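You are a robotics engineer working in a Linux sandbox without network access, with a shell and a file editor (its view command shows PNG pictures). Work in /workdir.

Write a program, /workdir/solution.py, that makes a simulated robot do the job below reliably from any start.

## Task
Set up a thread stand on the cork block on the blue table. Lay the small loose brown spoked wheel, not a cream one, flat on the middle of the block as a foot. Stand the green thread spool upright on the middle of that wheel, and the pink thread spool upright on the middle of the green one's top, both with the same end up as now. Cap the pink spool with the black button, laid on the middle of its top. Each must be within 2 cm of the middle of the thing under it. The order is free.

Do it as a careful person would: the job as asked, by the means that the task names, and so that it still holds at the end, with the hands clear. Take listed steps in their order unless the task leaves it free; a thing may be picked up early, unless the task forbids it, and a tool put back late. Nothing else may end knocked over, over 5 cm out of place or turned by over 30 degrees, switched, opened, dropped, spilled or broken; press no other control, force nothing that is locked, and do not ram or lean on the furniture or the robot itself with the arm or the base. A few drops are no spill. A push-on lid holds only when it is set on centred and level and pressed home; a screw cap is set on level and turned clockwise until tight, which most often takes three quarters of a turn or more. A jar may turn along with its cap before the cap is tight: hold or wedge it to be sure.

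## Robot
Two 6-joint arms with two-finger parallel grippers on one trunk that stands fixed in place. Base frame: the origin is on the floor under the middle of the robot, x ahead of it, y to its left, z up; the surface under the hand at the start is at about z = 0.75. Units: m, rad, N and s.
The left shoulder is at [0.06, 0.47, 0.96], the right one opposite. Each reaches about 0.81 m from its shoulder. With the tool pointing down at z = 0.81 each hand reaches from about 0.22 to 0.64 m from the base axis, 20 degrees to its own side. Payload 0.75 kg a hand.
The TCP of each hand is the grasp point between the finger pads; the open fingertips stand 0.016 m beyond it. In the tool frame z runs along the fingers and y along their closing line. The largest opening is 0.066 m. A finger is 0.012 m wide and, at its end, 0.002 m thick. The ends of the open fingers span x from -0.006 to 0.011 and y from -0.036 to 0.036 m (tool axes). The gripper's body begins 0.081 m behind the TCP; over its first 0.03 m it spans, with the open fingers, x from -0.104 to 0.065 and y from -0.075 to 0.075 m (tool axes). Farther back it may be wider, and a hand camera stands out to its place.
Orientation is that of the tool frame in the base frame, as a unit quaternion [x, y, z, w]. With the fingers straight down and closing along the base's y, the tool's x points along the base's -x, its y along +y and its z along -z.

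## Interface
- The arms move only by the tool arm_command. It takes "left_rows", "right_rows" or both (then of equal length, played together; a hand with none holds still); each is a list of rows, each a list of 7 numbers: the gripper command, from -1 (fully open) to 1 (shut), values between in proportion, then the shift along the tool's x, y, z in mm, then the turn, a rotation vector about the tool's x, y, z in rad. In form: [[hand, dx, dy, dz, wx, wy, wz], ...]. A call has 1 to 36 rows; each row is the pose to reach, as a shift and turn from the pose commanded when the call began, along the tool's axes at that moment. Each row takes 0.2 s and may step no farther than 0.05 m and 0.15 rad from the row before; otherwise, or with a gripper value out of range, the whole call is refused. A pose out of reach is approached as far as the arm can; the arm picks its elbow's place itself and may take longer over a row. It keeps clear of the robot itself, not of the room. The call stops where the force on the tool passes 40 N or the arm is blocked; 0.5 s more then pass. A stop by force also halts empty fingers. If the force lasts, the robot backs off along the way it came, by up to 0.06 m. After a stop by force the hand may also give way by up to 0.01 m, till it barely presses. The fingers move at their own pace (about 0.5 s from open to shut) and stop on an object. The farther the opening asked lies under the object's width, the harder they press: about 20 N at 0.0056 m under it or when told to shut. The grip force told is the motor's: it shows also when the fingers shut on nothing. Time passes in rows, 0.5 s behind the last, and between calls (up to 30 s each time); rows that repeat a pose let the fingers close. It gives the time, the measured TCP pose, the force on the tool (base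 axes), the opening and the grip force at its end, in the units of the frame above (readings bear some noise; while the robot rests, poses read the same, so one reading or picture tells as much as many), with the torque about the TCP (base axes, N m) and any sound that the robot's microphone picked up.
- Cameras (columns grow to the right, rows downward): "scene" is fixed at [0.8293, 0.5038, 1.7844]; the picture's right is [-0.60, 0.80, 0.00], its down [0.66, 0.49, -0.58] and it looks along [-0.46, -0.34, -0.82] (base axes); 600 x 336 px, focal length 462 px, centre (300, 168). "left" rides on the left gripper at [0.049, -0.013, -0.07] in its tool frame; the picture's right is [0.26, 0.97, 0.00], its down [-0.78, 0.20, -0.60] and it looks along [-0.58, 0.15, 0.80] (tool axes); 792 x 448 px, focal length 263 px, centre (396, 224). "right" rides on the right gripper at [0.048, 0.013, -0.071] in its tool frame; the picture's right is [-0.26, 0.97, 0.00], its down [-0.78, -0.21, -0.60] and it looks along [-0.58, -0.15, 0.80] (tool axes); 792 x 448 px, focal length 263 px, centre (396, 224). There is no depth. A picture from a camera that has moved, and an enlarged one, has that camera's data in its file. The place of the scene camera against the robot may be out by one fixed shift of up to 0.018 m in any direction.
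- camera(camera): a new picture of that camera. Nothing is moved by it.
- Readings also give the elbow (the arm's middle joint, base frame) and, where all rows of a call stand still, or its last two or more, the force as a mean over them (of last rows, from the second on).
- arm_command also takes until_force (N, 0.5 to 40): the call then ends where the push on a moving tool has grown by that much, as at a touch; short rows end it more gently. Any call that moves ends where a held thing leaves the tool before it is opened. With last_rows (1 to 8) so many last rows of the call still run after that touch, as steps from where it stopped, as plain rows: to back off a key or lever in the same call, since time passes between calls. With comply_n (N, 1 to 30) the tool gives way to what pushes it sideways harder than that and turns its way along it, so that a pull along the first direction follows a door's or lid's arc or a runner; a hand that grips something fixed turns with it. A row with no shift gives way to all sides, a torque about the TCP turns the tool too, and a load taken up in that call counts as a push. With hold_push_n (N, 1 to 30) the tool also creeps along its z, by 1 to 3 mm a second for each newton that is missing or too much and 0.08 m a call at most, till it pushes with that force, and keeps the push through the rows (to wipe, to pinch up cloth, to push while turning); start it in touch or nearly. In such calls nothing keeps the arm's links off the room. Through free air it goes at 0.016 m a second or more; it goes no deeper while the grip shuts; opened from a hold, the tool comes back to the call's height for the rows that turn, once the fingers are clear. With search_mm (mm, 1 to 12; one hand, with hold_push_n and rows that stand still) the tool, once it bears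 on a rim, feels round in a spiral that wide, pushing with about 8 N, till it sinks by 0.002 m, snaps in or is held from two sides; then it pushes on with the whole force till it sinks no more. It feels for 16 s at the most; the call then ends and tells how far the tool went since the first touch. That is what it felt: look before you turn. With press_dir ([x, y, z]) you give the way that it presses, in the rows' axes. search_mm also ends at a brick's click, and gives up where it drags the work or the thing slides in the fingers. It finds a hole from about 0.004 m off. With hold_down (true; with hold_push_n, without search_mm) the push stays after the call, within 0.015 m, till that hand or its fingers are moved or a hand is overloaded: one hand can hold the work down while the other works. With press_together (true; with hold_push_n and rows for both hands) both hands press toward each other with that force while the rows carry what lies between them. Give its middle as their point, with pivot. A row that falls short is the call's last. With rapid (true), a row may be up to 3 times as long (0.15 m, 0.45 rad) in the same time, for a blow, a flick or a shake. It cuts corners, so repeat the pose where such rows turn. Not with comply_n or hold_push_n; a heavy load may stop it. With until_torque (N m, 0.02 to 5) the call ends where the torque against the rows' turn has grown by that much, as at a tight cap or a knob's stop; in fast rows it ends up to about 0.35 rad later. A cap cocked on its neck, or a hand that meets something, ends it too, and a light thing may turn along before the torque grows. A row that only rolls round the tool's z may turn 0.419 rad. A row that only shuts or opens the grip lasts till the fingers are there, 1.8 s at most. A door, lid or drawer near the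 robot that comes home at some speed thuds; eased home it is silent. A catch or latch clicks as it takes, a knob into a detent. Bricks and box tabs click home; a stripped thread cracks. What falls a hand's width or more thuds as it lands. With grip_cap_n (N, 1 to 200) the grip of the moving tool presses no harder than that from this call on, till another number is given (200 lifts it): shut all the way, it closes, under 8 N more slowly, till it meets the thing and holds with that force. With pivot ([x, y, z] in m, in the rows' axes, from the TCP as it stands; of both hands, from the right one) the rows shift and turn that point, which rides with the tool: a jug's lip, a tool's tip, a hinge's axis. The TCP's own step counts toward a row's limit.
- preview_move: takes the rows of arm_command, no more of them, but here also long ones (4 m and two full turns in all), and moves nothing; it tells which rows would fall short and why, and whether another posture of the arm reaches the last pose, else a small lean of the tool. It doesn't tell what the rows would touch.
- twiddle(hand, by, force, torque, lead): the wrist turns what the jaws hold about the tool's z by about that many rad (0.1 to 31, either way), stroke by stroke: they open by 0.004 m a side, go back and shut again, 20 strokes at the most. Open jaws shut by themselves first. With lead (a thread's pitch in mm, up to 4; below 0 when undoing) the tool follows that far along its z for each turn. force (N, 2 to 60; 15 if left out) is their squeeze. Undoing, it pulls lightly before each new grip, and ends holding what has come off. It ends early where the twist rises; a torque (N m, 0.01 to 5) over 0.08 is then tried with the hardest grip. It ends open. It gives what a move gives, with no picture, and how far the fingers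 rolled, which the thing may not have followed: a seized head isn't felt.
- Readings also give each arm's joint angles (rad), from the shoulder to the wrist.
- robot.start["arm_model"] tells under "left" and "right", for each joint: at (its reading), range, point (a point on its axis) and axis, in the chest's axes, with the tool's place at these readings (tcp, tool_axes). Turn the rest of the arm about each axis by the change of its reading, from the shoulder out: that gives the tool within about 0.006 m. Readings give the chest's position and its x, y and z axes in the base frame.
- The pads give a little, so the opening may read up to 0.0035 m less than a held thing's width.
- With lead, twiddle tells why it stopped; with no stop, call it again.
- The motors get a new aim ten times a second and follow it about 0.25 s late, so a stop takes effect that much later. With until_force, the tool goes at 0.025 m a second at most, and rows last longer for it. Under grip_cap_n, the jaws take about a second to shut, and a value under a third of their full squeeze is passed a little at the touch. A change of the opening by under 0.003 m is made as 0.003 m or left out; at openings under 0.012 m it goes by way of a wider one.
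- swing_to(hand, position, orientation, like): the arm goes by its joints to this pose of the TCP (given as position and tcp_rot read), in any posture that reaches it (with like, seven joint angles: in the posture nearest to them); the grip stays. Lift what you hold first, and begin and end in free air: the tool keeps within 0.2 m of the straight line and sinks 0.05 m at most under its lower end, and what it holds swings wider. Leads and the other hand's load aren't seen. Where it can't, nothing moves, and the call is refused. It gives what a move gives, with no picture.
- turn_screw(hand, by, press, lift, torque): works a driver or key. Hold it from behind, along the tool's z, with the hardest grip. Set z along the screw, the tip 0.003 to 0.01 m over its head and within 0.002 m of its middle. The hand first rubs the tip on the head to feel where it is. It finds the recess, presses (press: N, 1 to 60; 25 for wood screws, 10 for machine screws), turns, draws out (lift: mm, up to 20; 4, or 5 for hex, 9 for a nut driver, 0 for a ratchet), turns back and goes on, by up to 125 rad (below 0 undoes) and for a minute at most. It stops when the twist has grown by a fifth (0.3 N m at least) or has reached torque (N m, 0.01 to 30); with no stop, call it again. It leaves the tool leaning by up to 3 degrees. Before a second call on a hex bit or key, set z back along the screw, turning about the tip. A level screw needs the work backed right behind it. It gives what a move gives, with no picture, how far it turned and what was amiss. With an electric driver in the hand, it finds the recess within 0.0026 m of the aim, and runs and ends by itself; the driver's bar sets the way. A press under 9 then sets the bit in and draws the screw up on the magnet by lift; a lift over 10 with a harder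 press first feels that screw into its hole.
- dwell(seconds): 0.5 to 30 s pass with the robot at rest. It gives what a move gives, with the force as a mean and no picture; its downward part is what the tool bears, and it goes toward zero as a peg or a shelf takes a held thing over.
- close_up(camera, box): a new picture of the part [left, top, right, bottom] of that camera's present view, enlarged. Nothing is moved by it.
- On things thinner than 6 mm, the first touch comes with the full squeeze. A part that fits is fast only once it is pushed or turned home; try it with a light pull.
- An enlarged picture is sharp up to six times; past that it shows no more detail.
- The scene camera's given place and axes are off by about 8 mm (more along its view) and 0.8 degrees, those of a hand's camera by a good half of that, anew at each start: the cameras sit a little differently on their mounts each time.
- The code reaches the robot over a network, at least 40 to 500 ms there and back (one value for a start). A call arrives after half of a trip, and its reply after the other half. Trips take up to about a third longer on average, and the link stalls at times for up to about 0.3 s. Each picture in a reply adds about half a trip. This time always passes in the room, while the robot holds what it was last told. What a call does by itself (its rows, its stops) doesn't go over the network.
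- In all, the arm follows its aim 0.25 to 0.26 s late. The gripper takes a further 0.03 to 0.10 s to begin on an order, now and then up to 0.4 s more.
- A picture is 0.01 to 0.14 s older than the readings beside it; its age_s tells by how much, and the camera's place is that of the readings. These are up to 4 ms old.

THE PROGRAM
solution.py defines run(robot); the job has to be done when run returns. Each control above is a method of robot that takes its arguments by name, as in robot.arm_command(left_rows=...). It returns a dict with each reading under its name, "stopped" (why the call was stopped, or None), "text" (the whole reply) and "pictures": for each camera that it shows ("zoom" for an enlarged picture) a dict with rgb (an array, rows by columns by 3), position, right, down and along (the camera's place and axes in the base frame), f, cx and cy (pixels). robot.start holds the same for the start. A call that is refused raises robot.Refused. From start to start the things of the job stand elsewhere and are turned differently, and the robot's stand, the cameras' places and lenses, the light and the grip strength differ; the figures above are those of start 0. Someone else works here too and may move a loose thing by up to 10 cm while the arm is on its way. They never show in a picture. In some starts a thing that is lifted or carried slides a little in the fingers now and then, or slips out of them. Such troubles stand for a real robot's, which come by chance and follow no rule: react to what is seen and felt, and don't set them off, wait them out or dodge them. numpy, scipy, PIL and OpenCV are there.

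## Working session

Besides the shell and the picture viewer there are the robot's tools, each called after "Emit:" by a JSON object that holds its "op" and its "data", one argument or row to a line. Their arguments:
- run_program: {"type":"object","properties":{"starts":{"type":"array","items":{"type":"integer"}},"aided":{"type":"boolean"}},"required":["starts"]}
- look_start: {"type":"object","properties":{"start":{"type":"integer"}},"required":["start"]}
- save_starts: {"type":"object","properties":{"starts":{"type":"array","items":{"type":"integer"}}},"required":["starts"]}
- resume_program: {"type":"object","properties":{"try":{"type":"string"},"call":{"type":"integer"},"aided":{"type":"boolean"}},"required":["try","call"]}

Start 0 reads:
clock: 0.0
left_position: [0.4512, 0.3752, 0.9767]
left_tcp_rot: [0.001, 1.0, 0.002, -0.005]
left_wrist_force: [-0.3, -0.7, -1.2]
left_ft_torque: [-0.04, 0.05, 0.03]
left_opening: 0.0661
left_finger_force: 0.0
left_joint angles: [0.237, 0.182, 0.0, 1.62, 0.0, 1.353, 0.236]
left_elbow: [0.1689, 0.443, 1.2441]
right_position: [0.3508, -0.047, 1.0328]
right_tcp_rot: [-0.001, 1.0, -0.006, -0.004]
right_wrist_force: [-0.6, -1.7, -0.1]
right_ft_torque: [0.01, -0.05, -0.01]
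right_opening: 0.0661
right_finger_force: 0.1
right_joint angles: [0.969, 0.621, 0.0, 0.737, 0.002, 1.799, 0.965]
right_elbow: [0.1869, -0.286, 1.1692]
chest position: [-0.0001, 0.0, 0.9599]
chest axes: [[1.0, 0.0, 0.0], [0.0, 1.0, 0.0], [0.0, 0.0, 1.0]]
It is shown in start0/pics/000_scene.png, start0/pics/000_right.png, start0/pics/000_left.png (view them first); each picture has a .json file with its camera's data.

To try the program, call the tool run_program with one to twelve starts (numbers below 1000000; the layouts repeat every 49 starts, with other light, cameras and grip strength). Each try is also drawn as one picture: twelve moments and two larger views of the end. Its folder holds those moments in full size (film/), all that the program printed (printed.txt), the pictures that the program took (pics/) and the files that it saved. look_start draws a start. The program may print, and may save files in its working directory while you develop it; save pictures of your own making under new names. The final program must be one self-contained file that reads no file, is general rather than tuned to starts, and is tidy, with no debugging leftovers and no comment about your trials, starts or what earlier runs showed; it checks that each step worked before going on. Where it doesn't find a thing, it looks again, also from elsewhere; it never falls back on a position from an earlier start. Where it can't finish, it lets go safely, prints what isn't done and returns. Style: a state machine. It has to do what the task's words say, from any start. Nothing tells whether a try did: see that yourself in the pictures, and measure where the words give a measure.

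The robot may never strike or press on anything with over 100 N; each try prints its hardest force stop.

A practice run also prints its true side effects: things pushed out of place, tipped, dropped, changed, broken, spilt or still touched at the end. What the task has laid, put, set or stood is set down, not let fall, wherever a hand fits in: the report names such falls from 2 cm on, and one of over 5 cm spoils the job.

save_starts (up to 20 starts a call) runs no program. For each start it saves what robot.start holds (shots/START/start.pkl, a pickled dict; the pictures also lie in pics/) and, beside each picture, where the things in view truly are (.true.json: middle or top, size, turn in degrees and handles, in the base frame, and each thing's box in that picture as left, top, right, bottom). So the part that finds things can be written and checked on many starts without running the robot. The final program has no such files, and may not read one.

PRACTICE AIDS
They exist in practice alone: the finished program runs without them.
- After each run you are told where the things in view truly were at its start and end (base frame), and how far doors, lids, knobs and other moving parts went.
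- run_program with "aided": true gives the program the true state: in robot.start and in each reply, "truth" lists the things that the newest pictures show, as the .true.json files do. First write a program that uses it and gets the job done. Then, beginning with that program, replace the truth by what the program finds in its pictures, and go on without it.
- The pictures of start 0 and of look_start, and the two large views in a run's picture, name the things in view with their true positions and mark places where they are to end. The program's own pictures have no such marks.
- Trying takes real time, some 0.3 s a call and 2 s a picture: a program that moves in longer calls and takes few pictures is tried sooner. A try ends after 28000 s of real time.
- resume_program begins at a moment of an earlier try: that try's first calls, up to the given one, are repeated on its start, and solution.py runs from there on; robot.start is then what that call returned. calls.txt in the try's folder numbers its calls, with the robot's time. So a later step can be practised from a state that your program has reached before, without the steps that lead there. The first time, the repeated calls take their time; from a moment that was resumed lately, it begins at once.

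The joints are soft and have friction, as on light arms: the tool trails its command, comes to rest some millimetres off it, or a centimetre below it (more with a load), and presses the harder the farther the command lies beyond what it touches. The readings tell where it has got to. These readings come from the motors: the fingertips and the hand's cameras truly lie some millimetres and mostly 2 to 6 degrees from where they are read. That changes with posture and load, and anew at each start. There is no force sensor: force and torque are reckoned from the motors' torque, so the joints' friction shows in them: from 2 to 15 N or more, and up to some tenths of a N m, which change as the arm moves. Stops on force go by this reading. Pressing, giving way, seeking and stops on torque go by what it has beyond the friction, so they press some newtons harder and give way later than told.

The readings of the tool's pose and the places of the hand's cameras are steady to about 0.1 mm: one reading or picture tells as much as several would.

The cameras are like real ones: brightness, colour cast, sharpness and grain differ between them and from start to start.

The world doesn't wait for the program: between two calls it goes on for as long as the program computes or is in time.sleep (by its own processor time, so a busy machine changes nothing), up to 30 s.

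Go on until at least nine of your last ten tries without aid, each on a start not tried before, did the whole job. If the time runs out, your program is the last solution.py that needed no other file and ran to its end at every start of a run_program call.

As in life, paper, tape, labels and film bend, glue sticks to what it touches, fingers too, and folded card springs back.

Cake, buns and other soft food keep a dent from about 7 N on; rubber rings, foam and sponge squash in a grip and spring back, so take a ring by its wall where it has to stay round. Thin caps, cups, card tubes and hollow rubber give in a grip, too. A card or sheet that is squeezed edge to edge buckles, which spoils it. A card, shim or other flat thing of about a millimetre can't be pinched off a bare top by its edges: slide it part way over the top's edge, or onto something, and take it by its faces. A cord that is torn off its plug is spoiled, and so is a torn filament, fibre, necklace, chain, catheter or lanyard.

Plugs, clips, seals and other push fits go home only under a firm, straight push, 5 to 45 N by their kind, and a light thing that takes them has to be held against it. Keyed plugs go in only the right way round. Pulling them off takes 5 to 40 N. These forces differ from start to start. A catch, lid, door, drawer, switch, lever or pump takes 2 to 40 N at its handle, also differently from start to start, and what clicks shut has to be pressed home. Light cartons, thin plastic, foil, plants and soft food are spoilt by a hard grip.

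```bash
cd /workdir; ls -laR . | head -50; cat start0/pics/*.json; nproc; free -g; python3 -c "import numpy, scipy, cv2, PIL; print(numpy.__version__, scipy.__version__, cv2.__version__, PIL.__version__)"; python3 --version
```

```text
.:
total 16
drwxr-xr-x  4 agent agent 4096 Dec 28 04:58 .
drwxr-xr-x 22 root  root  4096 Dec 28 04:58 ..
drwxr-xr-x  2 agent agent 4096 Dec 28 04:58 pics
drwxr-xr-x  3 agent agent 4096 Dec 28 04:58 start0

./pics:
total 8
drwxr-xr-x 2 agent agent 4096 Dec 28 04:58 .
drwxr-xr-x 4 agent agent 4096 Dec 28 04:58 ..

./start0:
total 12
drwxr-xr-x 3 agent agent 4096 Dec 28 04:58 .
drwxr-xr-x 4 agent agent 4096 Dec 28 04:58 ..
drwxr-xr-x 2 agent agent 4096 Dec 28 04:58 pics

./start0/pics:
total 1204
drwxr-xr-x 2 agent agent   4096 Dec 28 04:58 .
drwxr-xr-x 3 agent agent   4096 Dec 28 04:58 ..
-rw-r--r-- 1 agent agent    197 Jan  1  1970 000_left.json
-rw-r--r-- 1 agent agent 475241 Jan  1  1970 000_left.png
-rw-r--r-- 1 agent agent    199 Jan  1  1970 000_right.json
-rw-r--r-- 1 agent agent 429630 Jan  1  1970 000_right.png
-rw-r--r-- 1 agent agent    198 Jan  1  1970 000_scene.json
-rw-r--r-- 1 agent agent 302328 Jan  1  1970 000_scene.png
{"position": [0.4031, 0.3617, 1.0479], "right": [-0.2524, 0.9676, 0.0049], "down": [0.7821, 0.201, 0.5898], "along": [0.5697, 0.1526, -0.8075], "f": 263.0, "cx": 396.0, "cy": 224.0, "age_s": 0.026}{"position": [0.304, -0.0336, 1.1036], "right": [0.2554, 0.9667, -0.0144], "down": [0.7806, -0.1973, 0.593], "along": [0.5705, -0.1626, -0.8051], "f": 263.0, "cx": 396.0, "cy": 224.0, "age_s": 0.018}{"position": [0.8293, 0.5038, 1.7844], "right": [-0.5951, 0.8037, 0.0], "down": [0.6565, 0.4861, -0.5768], "along": [-0.4636, -0.3432, -0.8169], "f": 461.6, "cx": 300.0, "cy": 168.0, "age_s": 0.035}2
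               total        used        free      shared  buff/cache   available
Mem:               3           0           3           0           0           3
Swap:              0           0           0
2.3.5 1.16.1 4.12.0 12.3.0
Python 3.13.15
```

View /workdir/start0/pics/000_scene.png

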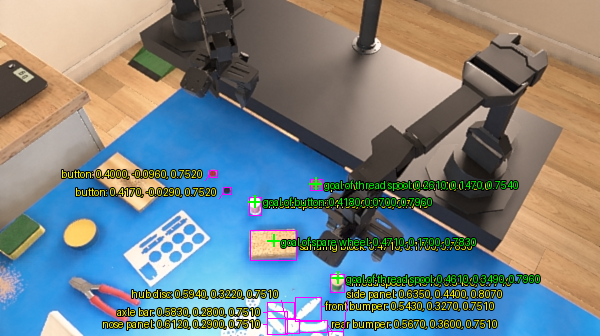

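View /workdir/start0/pics/000_right.png

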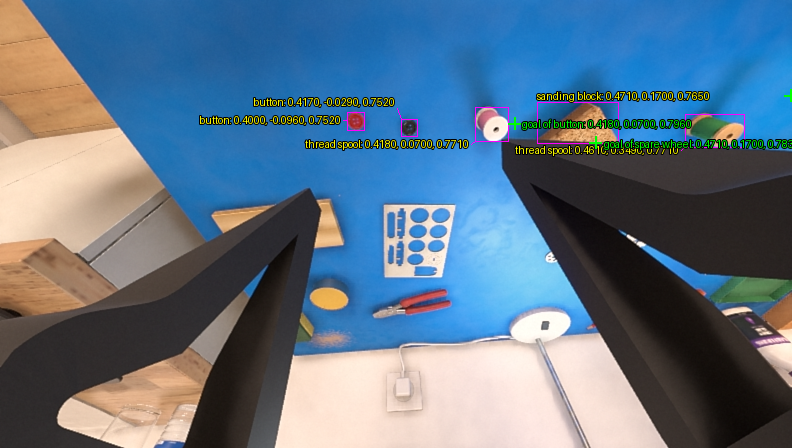

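View /workdir/start0/pics/000_left.png

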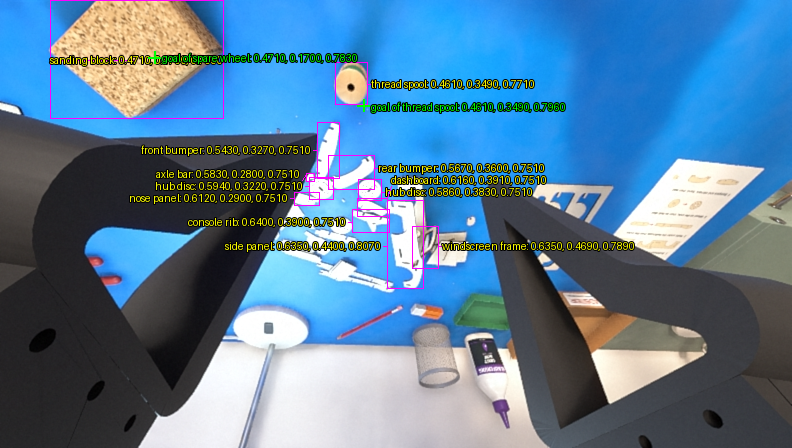

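Emit:
{"op": "save_starts", "data": {
  "starts": [0,1,2,3,4,5,6,7,8,9,10,11,12,13,14,15,16,17,18,19]
}}

```text
shots/0: start.pkl, pics/000_scene.true.json, pics/000_right.true.json, pics/000_left.true.json
shots/1: start.pkl, pics/000_scene.true.json, pics/000_right.true.json, pics/000_left.true.json
shots/2: start.pkl, pics/000_scene.true.json, pics/000_right.true.json, pics/000_left.true.json
shots/3: start.pkl, pics/000_scene.true.json, pics/000_right.true.json, pics/000_left.true.json
shots/4: start.pkl, pics/000_scene.true.json, pics/000_right.true.json, pics/000_left.true.json
shots/5: start.pkl, pics/000_scene.true.json, pics/000_right.true.json, pics/000_left.true.json
shots/6: start.pkl, pics/000_scene.true.json, pics/000_right.true.json, pics/000_left.true.json
shots/7: start.pkl, pics/000_scene.true.json, pics/000_right.true.json, pics/000_left.true.json
shots/8: start.pkl, pics/000_scene.true.json, pics/000_right.true.json, pics/000_left.true.json
shots/9: start.pkl, pics/000_scene.true.json, pics/000_right.true.json, pics/000_left.true.json
shots/10: start.pkl, pics/000_scene.true.json, pics/000_right.true.json, pics/000_left.true.json
shots/11: start.pkl, pics/000_scene.true.json, pics/000_right.true.json, pics/000_left.true.json
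shots/12: start.pkl, pics/000_scene.true.json, pics/000_right.true.json, pics/000_left.true.json
shots/13: start.pkl, pics/000_scene.true.json, pics/000_right.true.json, pics/000_left.true.json
shots/14: start.pkl, pics/000_scene.true.json, pics/000_right.true.json, pics/000_left.true.json
shots/15: start.pkl, pics/000_scene.true.json, pics/000_right.true.json, pics/000_left.true.json
shots/16: start.pkl, pics/000_scene.true.json, pics/000_right.true.json, pics/000_left.true.json
shots/17: start.pkl, pics/000_scene.true.json, pics/000_right.true.json, pics/000_left.true.json
shots/18: start.pkl, pics/000_scene.true.json, pics/000_right.true.json, pics/000_left.true.json
shots/19: start.pkl, pics/000_scene.true.json, pics/000_right.true.json, pics/000_left.true.json
```

Emit:
{"op": "look_start", "data": {
  "start": 1
}}

```text
clock: 0.0
left_position: [0.4314, 0.4029, 1.0285]
left_tcp_rot: [0.001, 1.0, 0.0, -0.006]
left_wrist_force: [0.1, 0.6, 0.6]
left_ft_torque: [0.04, 0.04, 0.0]
left_opening: 0.0661
left_finger_force: 0.1
left_joint angles: [0.178, 0.073, 0.0, 1.587, 0.002, 1.496, 0.176]
left_elbow: [0.14, 0.4559, 1.2551]
right_position: [0.3519, -0.0358, 0.9988]
right_tcp_rot: [-0.002, 1.0, -0.006, -0.003]
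right_wrist_force: [1.4, 1.3, 0.7]
right_ft_torque: [0.06, -0.04, 0.01]
right_opening: 0.0661
right_finger_force: 0.1
right_joint angles: [0.979, 0.646, 0.0, 0.81, 0.0, 1.702, 0.976]
right_elbow: [0.187, -0.281, 1.1639]
chest position: [-0.0001, -0.0, 0.9601]
chest axes: [[1.0, -0.0002, 0.0], [0.0002, 1.0, 0.0], [0.0, 0.0, 1.0]]
pictures: runs/002_start1/pics/000_scene.png, runs/002_start1/pics/000_right.png, runs/002_start1/pics/000_left.png
```

```bash
cd /workdir; ls -R shots/0 runs; for c in scene left right; do cat shots/0/pics/000_$c.true.json; echo; echo; done; python3 -c "
import pickle
d=pickle.load(open('shots/0/start.pkl','rb'))
for k,v in d.items():
    if k=='pictures':
        for kk,vv in v.items(): print(kk,{a:(b if a!='rgb' else (b.shape,b.dtype)) for a,b in vv.items()})
    else: print(k,repr(v))
"
```

```text
runs:
002_start1

runs/002_start1:
pics

runs/002_start1/pics:
000_left.json
000_left.png
000_right.json
000_right.png
000_scene.json
000_scene.png

shots/0:
pics
start.pkl

shots/0/pics:
000_left.json
000_left.png
000_left.true.json
000_right.json
000_right.png
000_right.true.json
000_scene.json
000_scene.png
000_scene.true.json
{"time_s": 0.0, "things": [{"name": "spare wheel", "centre": [0.261, 0.147, 0.751], "size": [0.031, 0.031, 0.003], "yaw": -171.0, "tilt": 0, "foot_top_z": [0.75, 0.753], "box": [310, 179, 322, 190]}, {"name": "sanding block", "centre": [0.471, 0.17, 0.765], "size": [0.11, 0.062, 0.03], "yaw": -50.0, "tilt": 0, "foot_top_z": [0.75, 0.78], "box": [250, 230, 296, 260]}, {"name": "thread spool", "centre": [0.461, 0.349, 0.771], "size": [0.028, 0.028, 0.043], "yaw": -74.0, "tilt": 0, "foot_top_z": [0.75, 0.793], "box": [330, 274, 344, 292]}, {"name": "thread spool", "centre": [0.418, 0.07, 0.771], "size": [0.028, 0.028, 0.043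], "yaw": 6.0, "tilt": 0, "foot_top_z": [0.75, 0.793], "box": [249, 197, 261, 215]}, {"name": "button", "centre": [0.417, -0.029, 0.752], "size": [0.022, 0.021, 0.004], "yaw": -81.0, "tilt": 0, "foot_top_z": [0.75, 0.754], "box": [223, 187, 231, 194]}, {"name": "front bumper", "centre": [0.543, 0.327, 0.751], "size": [0.071, 0.016, 0.003], "yaw": -12.0, "tilt": 0, "foot_top_z": [0.75, 0.753], "box": [295, 297, 321, 321]}, {"name": "rear bumper", "centre": [0.567, 0.36, 0.751], "size": [0.063, 0.021, 0.003], "yaw": -49.0, "tilt": 0, "foot_top_z": [0.75, 0.753], "box": [299, 320, 327, 332]}, {"name": "side panel", "centre": [0.635, 0.44, 0.807], "size": [0.155, 0.037, 0.003], "yaw": 18.0, "tilt": 19, "foot_top_z": [0.8, 0.815], "box": [328, 331, 343, 336]}, {"name": "hub disc", "centre": [0.586, 0.383, 0.751], "size": [0.03, 0.03, 0.003], "yaw": -25.0, "tilt": 0, "foot_top_z": [0.75, 0.753]}, {"name": "hub disc", "centre": [0.594, 0.322, 0.751], "size": [0.03, 0.03, 0.003], "yaw": -132.0, "tilt": 0, "foot_top_z": [0.75, 0.753], "box": [285, 319, 299, 333]}, {"name": "dashboard", "centre": [0.616, 0.391, 0.751], "size": [0.043, 0.019, 0.003], "yaw": -109.0, "tilt": 0, "foot_top_z": [0.75, 0.753]}, {"name": "axle bar", "centre": [0.583, 0.28, 0.751], "size": [0.065, 0.013, 0.003], "yaw": -80.0, "tilt": 0, "foot_top_z": [0.75, 0.753], "box": [267, 302, 294, 318]}, {"name": "windscreen frame", "centre": [0.635, 0.469, 0.789], "size": [0.072, 0.039, 0.003], "yaw": 108.0, "tilt": 77, "foot_top_z": [0.75, 0.828]}, {"name": "nose panel", "centre": [0.612, 0.29, 0.751], "size": [0.058, 0.016, 0.003], "yaw": -101.0, "tilt": 0, "foot_top_z": [0.75, 0.753], "box": [267, 311, 287, 334]}, {"name": "console rib", "centre": [0.64, 0.39, 0.751], "size": [0.052, 0.029, 0.003], "yaw": -99.0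, "tilt": 0, "foot_top_z": [0.75, 0.753]}, {"name": "button", "centre": [0.4, -0.096, 0.752], "size": [0.022, 0.021, 0.004], "yaw": -90.0, "tilt": 0, "foot_top_z": [0.75, 0.754], "box": [209, 170, 217, 177]}]}

{"time_s": 0.0, "things": [{"name": "spare wheel", "centre": [0.261, 0.147, 0.751], "size": [0.031, 0.031, 0.003], "yaw": -171.0, "tilt": 0, "foot_top_z": [0.75, 0.753]}, {"name": "sanding block", "centre": [0.471, 0.17, 0.765], "size": [0.11, 0.062, 0.03], "yaw": -50.0, "tilt": 0, "foot_top_z": [0.75, 0.78], "box": [50, 0, 223, 118]}, {"name": "thread spool", "centre": [0.461, 0.349, 0.771], "size": [0.028, 0.028, 0.043], "yaw": -74.0, "tilt": 0, "foot_top_z": [0.75, 0.793], "box": [335, 62, 367, 104]}, {"name": "thread spool", "centre": [0.418, 0.07, 0.771], "size": [0.028, 0.028, 0.043], "yaw": 6.0, "tilt": 0, "foot_top_z": [0.75, 0.793]}, {"name": "button", "centre": [0.417, -0.029, 0.752], "size": [0.022, 0.021, 0.004], "yaw": -81.0, "tilt": 0, "foot_top_z": [0.75, 0.754]}, {"name": "front bumper", "centre": [0.543, 0.327, 0.751], "size": [0.071, 0.016, 0.003], "yaw": -12.0, "tilt": 0, "foot_top_z": [0.75, 0.753], "box": [317, 122, 339, 178]}, {"name": "rear bumper", "centre": [0.567, 0.36, 0.751], "size": [0.063, 0.021, 0.003], "yaw": -49.0, "tilt": 0, "foot_top_z": [0.75, 0.753], "box": [328, 155, 374, 189]}, {"name": "side panel", "centre": [0.635, 0.44, 0.807], "size": [0.155, 0.037, 0.003], "yaw": 18.0, "tilt": 19, "foot_top_z": [0.8, 0.815], "box": [387, 200, 423, 288]}, {"name": "hub disc", "centre": [0.586, 0.383, 0.751], "size": [0.03, 0.03, 0.003], "yaw": -25.0, "tilt": 0, "foot_top_z": [0.75, 0.753], "box": [358, 179, 381, 200]}, {"name": "hub disc", "centre": [0.594, 0.322, 0.751], "size": [0.03, 0.03, 0.003], "yaw": -132.0, "tilt": 0, "foot_top_z":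 [0.75, 0.753], "box": [309, 177, 333, 199]}, {"name": "dashboard", "centre": [0.616, 0.391, 0.751], "size": [0.043, 0.019, 0.003], "yaw": -109.0, "tilt": 0, "foot_top_z": [0.75, 0.753], "box": [357, 198, 387, 216]}, {"name": "axle bar", "centre": [0.583, 0.28, 0.751], "size": [0.065, 0.013, 0.003], "yaw": -80.0, "tilt": 0, "foot_top_z": [0.75, 0.753], "box": [306, 173, 314, 181]}, {"name": "windscreen frame", "centre": [0.635, 0.469, 0.789], "size": [0.072, 0.039, 0.003], "yaw": 108.0, "tilt": 77, "foot_top_z": [0.75, 0.828], "box": [412, 226, 438, 268]}, {"name": "nose panel", "centre": [0.612, 0.29, 0.751], "size": [0.058, 0.016, 0.003], "yaw": -101.0, "tilt": 0, "foot_top_z": [0.75, 0.753], "box": [294, 192, 319, 205]}, {"name": "console rib", "centre": [0.64, 0.39, 0.751], "size": [0.052, 0.029, 0.003], "yaw": -99.0, "tilt": 0, "foot_top_z": [0.75, 0.753], "box": [352, 209, 389, 232]}, {"name": "button", "centre": [0.4, -0.096, 0.752], "size": [0.022, 0.021, 0.004], "yaw": -90.0, "tilt": 0, "foot_top_z": [0.75, 0.754]}]}

{"time_s": 0.0, "things": [{"name": "spare wheel", "centre": [0.261, 0.147, 0.751], "size": [0.031, 0.031, 0.003], "yaw": -171.0, "tilt": 0, "foot_top_z": [0.75, 0.753]}, {"name": "sanding block", "centre": [0.471, 0.17, 0.765], "size": [0.11, 0.062, 0.03], "yaw": -50.0, "tilt": 0, "foot_top_z": [0.75, 0.78], "box": [537, 102, 618, 143]}, {"name": "thread spool", "centre": [0.461, 0.349, 0.771], "size": [0.028, 0.028, 0.043], "yaw": -74.0, "tilt": 0, "foot_top_z": [0.75, 0.793], "box": [685, 114, 744, 147]}, {"name": "thread spool", "centre": [0.418, 0.07, 0.771], "size": [0.028, 0.028, 0.043], "yaw": 6.0, "tilt": 0, "foot_top_z": [0.75, 0.793], "box": [475, 107, 508, 141]}, {"name": "button", "centre": [0.417, -0.029, 0.752], "size": [0.022, 0.021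, 0.004], "yaw": -81.0, "tilt": 0, "foot_top_z": [0.75, 0.754], "box": [401, 119, 417, 136]}, {"name": "front bumper", "centre": [0.543, 0.327, 0.751], "size": [0.071, 0.016, 0.003], "yaw": -12.0, "tilt": 0, "foot_top_z": [0.75, 0.753]}, {"name": "rear bumper", "centre": [0.567, 0.36, 0.751], "size": [0.063, 0.021, 0.003], "yaw": -49.0, "tilt": 0, "foot_top_z": [0.75, 0.753]}, {"name": "side panel", "centre": [0.635, 0.44, 0.807], "size": [0.155, 0.037, 0.003], "yaw": 18.0, "tilt": 19, "foot_top_z": [0.8, 0.815]}, {"name": "hub disc", "centre": [0.586, 0.383, 0.751], "size": [0.03, 0.03, 0.003], "yaw": -25.0, "tilt": 0, "foot_top_z": [0.75, 0.753]}, {"name": "hub disc", "centre": [0.594, 0.322, 0.751], "size": [0.03, 0.03, 0.003], "yaw": -132.0, "tilt": 0, "foot_top_z": [0.75, 0.753]}, {"name": "dashboard", "centre": [0.616, 0.391, 0.751], "size": [0.043, 0.019, 0.003], "yaw": -109.0, "tilt": 0, "foot_top_z": [0.75, 0.753]}, {"name": "axle bar", "centre": [0.583, 0.28, 0.751], "size": [0.065, 0.013, 0.003], "yaw": -80.0, "tilt": 0, "foot_top_z": [0.75, 0.753]}, {"name": "windscreen frame", "centre": [0.635, 0.469, 0.789], "size": [0.072, 0.039, 0.003], "yaw": 108.0, "tilt": 77, "foot_top_z": [0.75, 0.828]}, {"name": "nose panel", "centre": [0.612, 0.29, 0.751], "size": [0.058, 0.016, 0.003], "yaw": -101.0, "tilt": 0, "foot_top_z": [0.75, 0.753]}, {"name": "console rib", "centre": [0.64, 0.39, 0.751], "size": [0.052, 0.029, 0.003], "yaw": -99.0, "tilt": 0, "foot_top_z": [0.75, 0.753]}, {"name": "button", "centre": [0.4, -0.096, 0.752], "size": [0.022, 0.021, 0.004], "yaw": -90.0, "tilt": 0, "foot_top_z": [0.75, 0.754], "box": [347, 112, 364, 130]}]}

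stopped None
text 'clock: 0.0\nleft_position: [0.4512, 0.3752, 0.9767]\nleft_tcp_rot: [0.001, 1.0, 0.002, -0.005]\nleft_wrist_force: [-0.3, -0.7, -1.2]\nleft_ft_torque: [-0.04, 0.05, 0.03]\nleft_opening: 0.0661\nleft_finger_force: 0.0\nleft_joint angles: [0.237, 0.182, 0.0, 1.62, 0.0, 1.353, 0.236]\nleft_elbow: [0.1689, 0.443, 1.2441]\nright_position: [0.3508, -0.047, 1.0328]\nright_tcp_rot: [-0.001, 1.0, -0.006, -0.004]\nright_wrist_force: [-0.6, -1.7, -0.1]\nright_ft_torque: [0.01, -0.05, -0.01]\nright_opening: 0.0661\nright_finger_force: 0.1\nright_joint angles: [0.969, 0.621, 0.0, 0.737, 0.002, 1.799, 0.965]\nright_elbow: [0.1869, -0.286, 1.1692]\nchest position: [-0.0001, 0.0, 0.9599]\nchest axes: [[1.0, 0.0, 0.0], [0.0, 1.0, 0.0], [0.0, 0.0, 1.0]]'
clock 0.0
left_position [0.4512, 0.3752, 0.9767]
left_tcp_rot [0.001, 1.0, 0.002, -0.005]
left_wrist_force [-0.3, -0.7, -1.2]
left_ft_torque [-0.04, 0.05, 0.03]
left_opening 0.0661
left_finger_force 0.0
left_joint angles [0.237, 0.182, 0.0, 1.62, 0.0, 1.353, 0.236]
left_elbow [0.1689, 0.443, 1.2441]
right_position [0.3508, -0.047, 1.0328]
right_tcp_rot [-0.001, 1.0, -0.006, -0.004]
right_wrist_force [-0.6, -1.7, -0.1]
right_ft_torque [0.01, -0.05, -0.01]
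right_opening 0.0661
right_finger_force 0.1
right_joint angles [0.969, 0.621, 0.0, 0.737, 0.002, 1.799, 0.965]
right_elbow [0.1869, -0.286, 1.1692]
chest position [-0.0001, 0.0, 0.9599]
chest axes [[1.0, 0.0, 0.0], [0.0, 1.0, 0.0], [0.0, 0.0, 1.0]]
scene {'position': array([0.8293, 0.5038, 1.7844]), 'right': array([-0.5951,  0.8037,  0.    ]), 'down': array([ 0.6565,  0.4861, -0.5768]), 'along': array([-0.4636, -0.3432, -0.8169]), 'f': 461.6, 'cx': 300.0, 'cy': 168.0, 'age_s': 0.035, 'rgb': ((336, 600, 3), dtype('uint8'))}
right {'position': array([ 0.304 , -0.0336,  1.1036]), 'right': array([ 0.2554,  0.9667, -0.0144]), 'down': array([ 0.7806, -0.1973,  0.593 ]), 'along': array([ 0.5705, -0.1626, -0.8051]), 'f': 263.0, 'cx': 396.0, 'cy': 224.0, 'age_s': 0.018, 'rgb': ((448, 792, 3), dtype('uint8'))}
left {'position': array([0.4031, 0.3617, 1.0479]), 'right': array([-0.2524,  0.9676,  0.0049]), 'down': array([0.7821, 0.201 , 0.5898]), 'along': array([ 0.5697,  0.1526, -0.8075]), 'f': 263.0, 'cx': 396.0, 'cy': 224.0, 'age_s': 0.026, 'rgb': ((448, 792, 3), dtype('uint8'))}
arm_model {'left': {'at': [0.23806, 0.18099, 0.0, 1.61879, -0.00087, 1.35333, 0.2351], 'range': [[-3.05433, 3.05433], [-1.81514, 1.22173], [0.0, 0.0], [0.03491, 3.10669], [-3.05433, 3.05433], [-1.8326, 2.19911], [-3.05433, 3.05433]], 'point': [[0.06, 0.47, -0.048], [0.06, 0.47, 0.0], [0.06, 0.47, 0.0], [0.1694, 0.4435, 0.2844], [0.3587, 0.3975, 0.239], [0.4533, 0.3746, 0.2163], [0.4522, 0.3749, 0.1116]], 'axis': [[0.0, 0.0, -1.0], [0.2358, 0.9718, 0.0], [0.0, 0.0, 0.0], [0.2358, 0.9718, 0.0], [-0.9464, 0.2297, 0.227], [0.236, 0.9718, 0.0008], [0.011, -0.0035, 0.9999]], 'slides': [False, False, False, False, False, False, False], 'tcp': [0.4512, 0.3752, 0.0166], 'tool_axes': [[-0.9999, 0.0023, 0.0103], [0.0024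, 1.0, 0.0034], [-0.0102, 0.0035, -0.9999]]}, 'right': {'at': [0.96796, 0.62204, 0.0, 0.73618, 0.00105, 1.79856, 0.96569], 'range': [[-3.05433, 3.05433], [-1.81514, 1.22173], [0.0, 0.0], [0.03491, 3.10669], [-3.05433, 3.05433], [-1.8326, 2.19911], [-3.05433, 3.05433]], 'point': [[0.06, -0.47, -0.0481], [0.06, -0.47, 0.0], [0.06, -0.47, 0.0], [0.1866, -0.2862, 0.2091], [0.2974, -0.1251, 0.2513], [0.3528, -0.0446, 0.2724], [0.3519, -0.0458, 0.1677]], 'axis': [[0.0, 0.0, 1.0], [-0.8237, 0.567, 0.0], [0.0, 0.0, 0.0], [-0.8237, 0.567, 0.0], [0.5543, 0.8051, 0.211], [-0.8238, 0.5668, 0.0011], [-0.0095, -0.0119, -0.9999]], 'slides': [False, False, False, False, False, False, False], 'tcp': [0.351, -0.047, 0.0727], 'tool_axes': [[-1.0, -0.0017, 0.0087], [-0.0018, 0.9999, -0.0118], [-0.0087, -0.0118, -0.9999]]}}
```

Emit:
{"op": "save_starts", "data": {
  "starts": [20,21,22,23,24,25,26,27,28,29,30,31,32,33,34,35,36,37,38,39]
}}

```text
shots/20: start.pkl, pics/000_scene.true.json, pics/000_right.true.json, pics/000_left.true.json
shots/21: start.pkl, pics/000_scene.true.json, pics/000_right.true.json, pics/000_left.true.json
shots/22: start.pkl, pics/000_scene.true.json, pics/000_right.true.json, pics/000_left.true.json
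shots/23: start.pkl, pics/000_scene.true.json, pics/000_right.true.json, pics/000_left.true.json
shots/24: start.pkl, pics/000_scene.true.json, pics/000_right.true.json, pics/000_left.true.json
shots/25: start.pkl, pics/000_scene.true.json, pics/000_right.true.json, pics/000_left.true.json
shots/26: start.pkl, pics/000_scene.true.json, pics/000_right.true.json, pics/000_left.true.json
shots/27: start.pkl, pics/000_scene.true.json, pics/000_right.true.json, pics/000_left.true.json
shots/28: start.pkl, pics/000_scene.true.json, pics/000_right.true.json, pics/000_left.true.json
shots/29: start.pkl, pics/000_scene.true.json, pics/000_right.true.json, pics/000_left.true.json
shots/30: start.pkl, pics/000_scene.true.json, pics/000_right.true.json, pics/000_left.true.json
shots/31: start.pkl, pics/000_scene.true.json, pics/000_right.true.json, pics/000_left.true.json
shots/32: start.pkl, pics/000_scene.true.json, pics/000_right.true.json, pics/000_left.true.json
shots/33: start.pkl, pics/000_scene.true.json, pics/000_right.true.json, pics/000_left.true.json
shots/34: start.pkl, pics/000_scene.true.json, pics/000_right.true.json, pics/000_left.true.json
shots/35: start.pkl, pics/000_scene.true.json, pics/000_right.true.json, pics/000_left.true.json
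shots/36: start.pkl, pics/000_scene.true.json, pics/000_right.true.json, pics/000_left.true.json
shots/37: start.pkl, pics/000_scene.true.json, pics/000_right.true.json, pics/000_left.true.json
shots/38: start.pkl, pics/000_scene.true.json, pics/000_right.true.json, pics/000_left.true.json
shots/39: start.pkl, pics/000_scene.true.json, pics/000_right.true.json, pics/000_left.true.json
```

```bash
cd /workdir; mkdir -p dev view; cat > dev/summ.py <<'E'
import json,pickle,glob,sys
for s in range(40):
    th={}
    allt=[]
    for c in ['scene','left','right']:
        d=json.load(open(f'shots/{s}/pics/000_{c}.true.json'))
        for t in d['things']:
            k=(t['name'],tuple(t['centre']))
            e=th.setdefault(k,dict(t,vis=''))
            if 'box' in t: e['vis']+=c[0]
    d=pickle.load(open(f'shots/{s}/start.pkl','rb'))
    print(s,'L',d['left_position'],'R',d['right_position'],'scene',d['pictures']['scene']['position'],d['pictures']['scene']['f'],d['pictures']['left']['f'])
    for (n,c),t in th.items():
        if n in('spare wheel','sanding block','thread spool','button'):
            print('    ',n,c,t['size'],t['yaw'],t['vis'])
    print('     others:',sorted(set(n for n,c in th)-{'spare wheel','sanding block','thread spool','button'}))
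E
python3 dev/summ.py | head -120
```

```text
0 L [0.4512, 0.3752, 0.9767] R [0.3508, -0.047, 1.0328] scene [0.8293 0.5038 1.7844] 461.6 263.0
     spare wheel (0.261, 0.147, 0.751) [0.031, 0.031, 0.003] -171.0 s
     sanding block (0.471, 0.17, 0.765) [0.11, 0.062, 0.03] -50.0 slr
     thread spool (0.461, 0.349, 0.771) [0.028, 0.028, 0.043] -74.0 slr
     thread spool (0.418, 0.07, 0.771) [0.028, 0.028, 0.043] 6.0 sr
     button (0.417, -0.029, 0.752) [0.022, 0.021, 0.004] -81.0 sr
     button (0.4, -0.096, 0.752) [0.022, 0.021, 0.004] -90.0 sr
     others: ['axle bar', 'console rib', 'dashboard', 'front bumper', 'hub disc', 'nose panel', 'rear bumper', 'side panel', 'windscreen frame']
1 L [0.4314, 0.4029, 1.0285] R [0.3519, -0.0358, 0.9988] scene [ 0.8625 -0.1363  1.2893] 461.6 263.0
     spare wheel (0.426, 0.098, 0.751) [0.031, 0.031, 0.003] 177.0 slr
     sanding block (0.418, 0.19, 0.765) [0.11, 0.062, 0.03] 56.0 slr
     thread spool (0.402, 0.4, 0.771) [0.028, 0.028, 0.043] -157.0 sl
     thread spool (0.365, 0.023, 0.771) [0.028, 0.028, 0.043] 146.0 sr
     button (0.421, -0.032, 0.752) [0.022, 0.021, 0.004] -100.0 sr
     button (0.4, -0.078, 0.752) [0.022, 0.021, 0.004] -90.0 sr
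     others: ['bulkhead', 'dashboard', 'front bumper', 'hub disc', 'rear bumper', 'side panel', 'steering wheel', 'windscreen frame']
2 L [0.326, 0.1371, 0.9913] R [0.3318, -0.123, 1.0172] scene [0.8499 0.2169 1.3536] 407.3 263.0
     spare wheel (0.299, -0.1, 0.751) [0.031, 0.031, 0.003] 134.0 slr
     sanding block (0.397, 0.165, 0.765) [0.11, 0.062, 0.03] -128.0 slr
     thread spool (0.25, 0.055, 0.771) [0.028, 0.028, 0.043] -68.0 sl
     thread spool (0.4, -0.084, 0.771) [0.028, 0.028, 0.043] 103.0 slr
     button (0.533, 0.027, 0.752) [0.022, 0.021, 0.004] 128.0 s
     others: ['axle bar', 'console rib', 'dashboard', 'front bumper', 'hub disc', 'nose panel', 'rear bumper', 'seat side', 'side panel', 'spoked wheel']
3 L [0.2896, 0.0126, 1.0542] R [0.3464, -0.3044, 1.0462] scene [ 0.8267 -0.2418  1.3837] 392.0 263.0
     spare wheel (0.454, -0.202, 0.751) [0.031, 0.031, 0.003] -29.0 sr
     sanding block (0.475, -0.028, 0.765) [0.11, 0.062, 0.03] -118.0 slr
     thread spool (0.371, -0.041, 0.771) [0.028, 0.028, 0.043] 18.0 slr
     thread spool (0.279, -0.172, 0.771) [0.028, 0.028, 0.043] 27.0 sl
     button (0.472, -0.263, 0.752) [0.022, 0.021, 0.004] -108.0 sr
     button (0.45, -0.341, 0.752) [0.022, 0.021, 0.004] -90.0 slr
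     others: ['display base', 'kitchen scale', 'kitchen scale tare button']
4 L [0.3517, 0.3188, 1.041] R [0.35, -0.05, 0.9741] scene [ 0.7583 -0.2981  1.326 ] 430.2 263.0
     spare wheel (0.29, 0.165, 0.751) [0.031, 0.031, 0.003] -153.0 s
     sanding block (0.539, 0.078, 0.765) [0.11, 0.062, 0.03] 96.0 sl
     thread spool (0.366, 0.238, 0.771) [0.028, 0.028, 0.043] 37.0 slr
     thread spool (0.36, 0.063, 0.771) [0.028, 0.028, 0.043] -175.0 slr
     button (0.475, -0.025, 0.752) [0.022, 0.021, 0.004] 177.0 slr
     button (0.45, -0.124, 0.752) [0.022, 0.021, 0.004] -90.0 sr
     others: ['axle bar', 'dashboard', 'display base', 'front bumper', 'hub disc', 'plywood sheet', 'rear bumper', 'side panel']
5 L [0.2787, 0.0807, 1.0594] R [0.3586, -0.2153, 1.0502] scene [0.8087 0.2589 1.3553] 426.0 263.0
     spare wheel (0.303, 0.026, 0.751) [0.031, 0.031, 0.003] 174.0 sl
     sanding block (0.52, -0.021, 0.765) [0.11, 0.062, 0.03] 60.0 slr
     thread spool (0.54, 0.096, 0.771) [0.028, 0.028, 0.043] -179.0 slr
     thread spool (0.342, -0.09, 0.771) [0.028, 0.028, 0.043] -17.0 slr
     button (0.52, -0.152, 0.752) [0.022, 0.021, 0.004] -151.0 sr
     button (0.5, -0.227, 0.752) [0.022, 0.021, 0.004] -90.0 slr
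     others: ['display base']
6 L [0.3488, 0.0597, 0.9938] R [0.3942, -0.305, 1.0452] scene [0.0258 0.3116 1.477 ] 454.9 263.0
     spare wheel (0.248, -0.003, 0.751) [0.031, 0.031, 0.003] 47.0 s
     sanding block (0.465, -0.036, 0.765) [0.11, 0.062, 0.03] 29.0 slr
     thread spool (0.362, 0.016, 0.771) [0.028, 0.028, 0.043] 98.0 sl
     thread spool (0.431, -0.164, 0.771) [0.028, 0.028, 0.043] -56.0 slr
     button (0.421, -0.247, 0.752) [0.022, 0.021, 0.004] 96.0 slr
     button (0.4, -0.32, 0.752) [0.022, 0.021, 0.004] -90.0 sr
     others: ['axle bar', 'display base', 'floor plate', 'front bumper', 'hub disc', 'nose panel', 'plywood sheet', 'seat side', 'spoked wheel']
7 L [0.3639, 0.4491, 0.9947] R [0.3532, -0.0223, 0.9719] scene [0.7634 0.4238 1.4499] 455.0 263.0
     spare wheel (0.26, 0.286, 0.751) [0.031, 0.031, 0.003] 65.0 s
     sanding block (0.444, 0.24, 0.765) [0.11, 0.062, 0.03] 121.0 slr
     thread spool (0.28, 0.23, 0.771) [0.028, 0.028, 0.043] 91.0 s
     thread spool (0.361, 0.078, 0.771) [0.028, 0.028, 0.043] 68.0 sr
     button (0.42, -0.016, 0.752) [0.022, 0.021, 0.004] 106.0 sr
     button (0.4, -0.066, 0.752) [0.022, 0.021, 0.004] -90.0 sr
     others: ['axle bar', 'dashboard', 'display base', 'front bumper', 'hub disc', 'plywood sheet', 'rear bumper', 'side panel', 'windscreen frame']
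8 L [0.3288, 0.1315, 1.0304] R [0.2744, -0.0926, 1.0634] scene [ 0.6388 -0.2801  1.5003] 374.3 263.0
     spare wheel (0.34, -0.079, 0.751) [0.031, 0.031, 0.003] 8.0 slr
     sanding block (0.526, 0.02, 0.765) [0.11, 0.062, 0.03] -1.0 slr
     thread spool (0.358, 0.176, 0.771) [0.028, 0.028, 0.043] -14.0 slr
     thread spool (0.389, -0.075, 0.771) [0.028, 0.028, 0.043] 76.0 slr
     button (0.535, -0.091, 0.752) [0.022, 0.021, 0.004] 71.0 sr
     button (0.5, -0.209, 0.752) [0.022, 0.021, 0.004] -90.0 slr
     others: []
9 L [0.4244, 0.3221, 0.9861] R [0.2858, -0.0446, 1.0689] scene [-0.1663  0.4013  1.5309] 461.6 263.0
     spare wheel (0.226, 0.094, 0.751) [0.031, 0.031, 0.003] 40.0 s
     sanding block (0.306, 0.0, 0.765) [0.11, 0.062, 0.03] -90.0 sr
     thread spool (0.264, 0.231, 0.771) [0.028, 0.028, 0.043] -15.0 s
     thread spool (0.245, -0.038, 0.771) [0.028, 0.028, 0.043] 14.0 sr
     button (0.424, -0.069, 0.752) [0.022, 0.021, 0.004] 125.0 sr
     others: ['axle bar', 'console rib', 'dashboard', 'front bumper', 'hub disc', 'nose panel', 'rear bumper', 'seat side', 'side panel', 'spoked wheel']
10 L [0.3638, 0.2066, 0.9968] R [0.3505, -0.0493, 1.0262] scene [0.8393 0.1973 1.3392] 411.6 263.0
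     spare wheel (0.374, 0.089, 0.751) [0.031, 0.031, 0.003] -178.0 slr
     sanding block (0.476, 0.089, 0.765) [0.11, 0.062, 0.03] -21.0 slr
     thread spool (0.348, 0.143, 0.771) [0.028, 0.028, 0.043] 163.0 slr
     thread spool (0.36, 0.041, 0.771) [0.028, 0.028, 0.043] 132.0 slr
     button (0.428, -0.077, 0.752) [0.022, 0.021, 0.004] -81.0 slr
     button (0.4, -0.138, 0.752) [0.022, 0.021, 0.004] -90.0 slr
     others: ['axle bar', 'floor plate', 'front bumper', 'hub disc', 'nose panel', 'rear bumper', 'seat side', 'spoked wheel']
11 L [0.3165, 0.3712, 1.0677] R [0.2887, 0.0108, 0.9732] scene [ 0.839  -0.0976  1.2688] 418.1 263.0
     spare wheel (0.411, 0.077, 0.751) [0.031, 0.031, 0.003] -180.0 slr
     sanding block (0.438, 0.254, 0.765) [0.11, 0.062, 0.03] -10.0 slr
     thread spool (0.247, 0.361, 0.771) [0.028, 0.028, 0.043] 80.0 sl
     thread spool (0.321, 0.087, 0.771) [0.028, 0.028, 0.043] 120.0 sr
     button (0.445, 0.026, 0.752) [0.022, 0.021, 0.004] -29.0 slr
     button (0.4, -0.062, 0.752) [0.022, 0.021, 0.004] -90.0 slr
     others: ['axle bar', 'dashboard', 'display base', 'front bumper', 'hub disc', 'plywood sheet', 'rear bumper', 'side panel', 'windscreen frame']
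12 L [0.2775, 0.4171, 0.9761] R [0.2849, 0.0489, 0.941] scene [ 0.9814 -0.0042  1.6817] 461.6 263.0
     spare wheel (0.288, 0.238, 0.751) [0.031, 0.031, 0.003] -132.0 slr
     sanding block (0.387, 0.196, 0.765) [0.11, 0.062, 0.03] -135.0 slr
     thread spool (0.257, 0.298, 0.771) [0.028, 0.028, 0.043] -139.0 sl
     thread spool (0.218, -0.013, 0.771) [0.028, 0.028, 0.043] 137.0 sr
     button (0.414, 0.129, 0.752) [0.022, 0.021, 0.004] 79.0 sl
     button (0.474, 0.021, 0.752) [0.022, 0.021, 0.004] -45.0 sr
     others: ['axle bar', 'floor plate', 'front bumper', 'nose panel', 'seat side', 'spoked wheel', 'wood chip']
13 L [0.362, 0.2099, 1.0402] R [0.3471, -0.0696, 0.9986] scene [0.6357 0.5534 1.3733] 461.6 263.0
     spare wheel (0.249, -0.062, 0.751) [0.031, 0.031, 0.003] 12.0 s
     sanding block (0.516, 0.054, 0.765) [0.11, 0.062, 0.03] 173.0 slr
     thread spool (0.422, 0.177, 0.771) [0.028, 0.028, 0.043] -100.0 slr
     thread spool (0.342, -0.003, 0.771) [0.028, 0.028, 0.043] -68.0 slr
     button (0.487, -0.018, 0.752) [0.022, 0.021, 0.004] -17.0 slr
     button (0.4, -0.194, 0.752) [0.022, 0.021, 0.004] -90.0 sr
     others: ['axle bar', 'dashboard', 'front bumper', 'hub disc', 'nose panel', 'plywood sheet', 'rear bumper', 'side panel', 'spoked wheel']
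14 L [0.3332, 0.121, 1.002] R [0.3808, -0.2433, 1.0331] scene [0.8057 0.2415 1.3722] 461.6 263.0
     spare wheel (0.338, -0.108, 0.751) [0.031, 0.031, 0.003] -173.0 sr
     sanding block (0.453, -0.024, 0.765) [0.11, 0.062, 0.03] -65.0 slr
     thread spool (0.347, 0.188, 0.771) [0.028, 0.028, 0.043] -14.0 sl
     thread spool (0.292, -0.153, 0.771) [0.028, 0.028, 0.043] -146.0 s
     button (0.417, -0.225, 0.752) [0.022, 0.021, 0.004] 9.0 slr
     button (0.4, -0.292, 0.752) [0.022, 0.021, 0.004] -90.0 sr
     others: ['axle bar', 'display base', 'floor plate', 'hub disc', 'kitchen scale', 'nose panel', 'plywood sheet', 'spoked wheel']
15 L [0.3424, 0.0908, 1.0222] R [0.337, -0.2479, 1.0632] scene [0.4194 0.5629 1.4082] 445.1 263.0
     spare wheel (0.334, -0.106, 0.751) [0.031, 0.031, 0.003] 140.0 slrTraceback (most recent call last):
  File "/workdir/dev/summ.py", line 12, in <module>
    print(s,'L',d['left_position'],'R',d['right_position'],'scene',d['pictures']['scene']['position'],d['pictures']['scene']['f'],d['pictures']['left']['f'])
    ~~~~~^^^^^^^^^^^^^^^^^^^^^^^^^^^^^^^^^^^^^^^^^^^^^^^^^^^^^^^^^^^^^^^^^^^^^^^^^^^^^^^^^^^^^^^^^^^^^^^^^^^^^^^^^^^^^^^^^^^^^^^^^^^^^^^^^^^^^^^^^^^^^^^^^^^^
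BrokenPipeError: [Errno 32] Broken pipe
```

```bash
cd /workdir; cat > dev/mont.py <<'E'
import sys,cv2,numpy as np
def mont(files,cols,out,scale=1.0,labels=None):
    ims=[cv2.imread(f) for f in files]
    h=max(i.shape[0] for i in ims); w=max(i.shape[1] for i in ims)
    rows=(len(ims)+cols-1)//cols
    M=np.zeros((rows*h,cols*w,3),np.uint8)
    for k,i in enumerate(ims):
        i=i.copy()
        cv2.putText(i,labels[k] if labels else files[k][-30:],(4,14),0,0.5,(0,255,255),1)
        M[k//cols*h:k//cols*h+i.shape[0],k%cols*w:k%cols*w+i.shape[1]]=i
    if scale!=1: M=cv2.resize(M,None,fx=scale,fy=scale,interpolation=cv2.INTER_AREA if scale<1 else cv2.INTER_CUBIC)
    cv2.imwrite(out,M)
if __name__=='__main__':
    mont(sys.argv[4:],int(sys.argv[2]),sys.argv[1],float(sys.argv[3]))
E
python3 dev/mont.py view/m0.png 3 1 $(for s in 0 1 2 3 4 5 6 7 8 9 10 11; do echo shots/$s/pics/000_scene.png; done)
```

```text
(no output)
```

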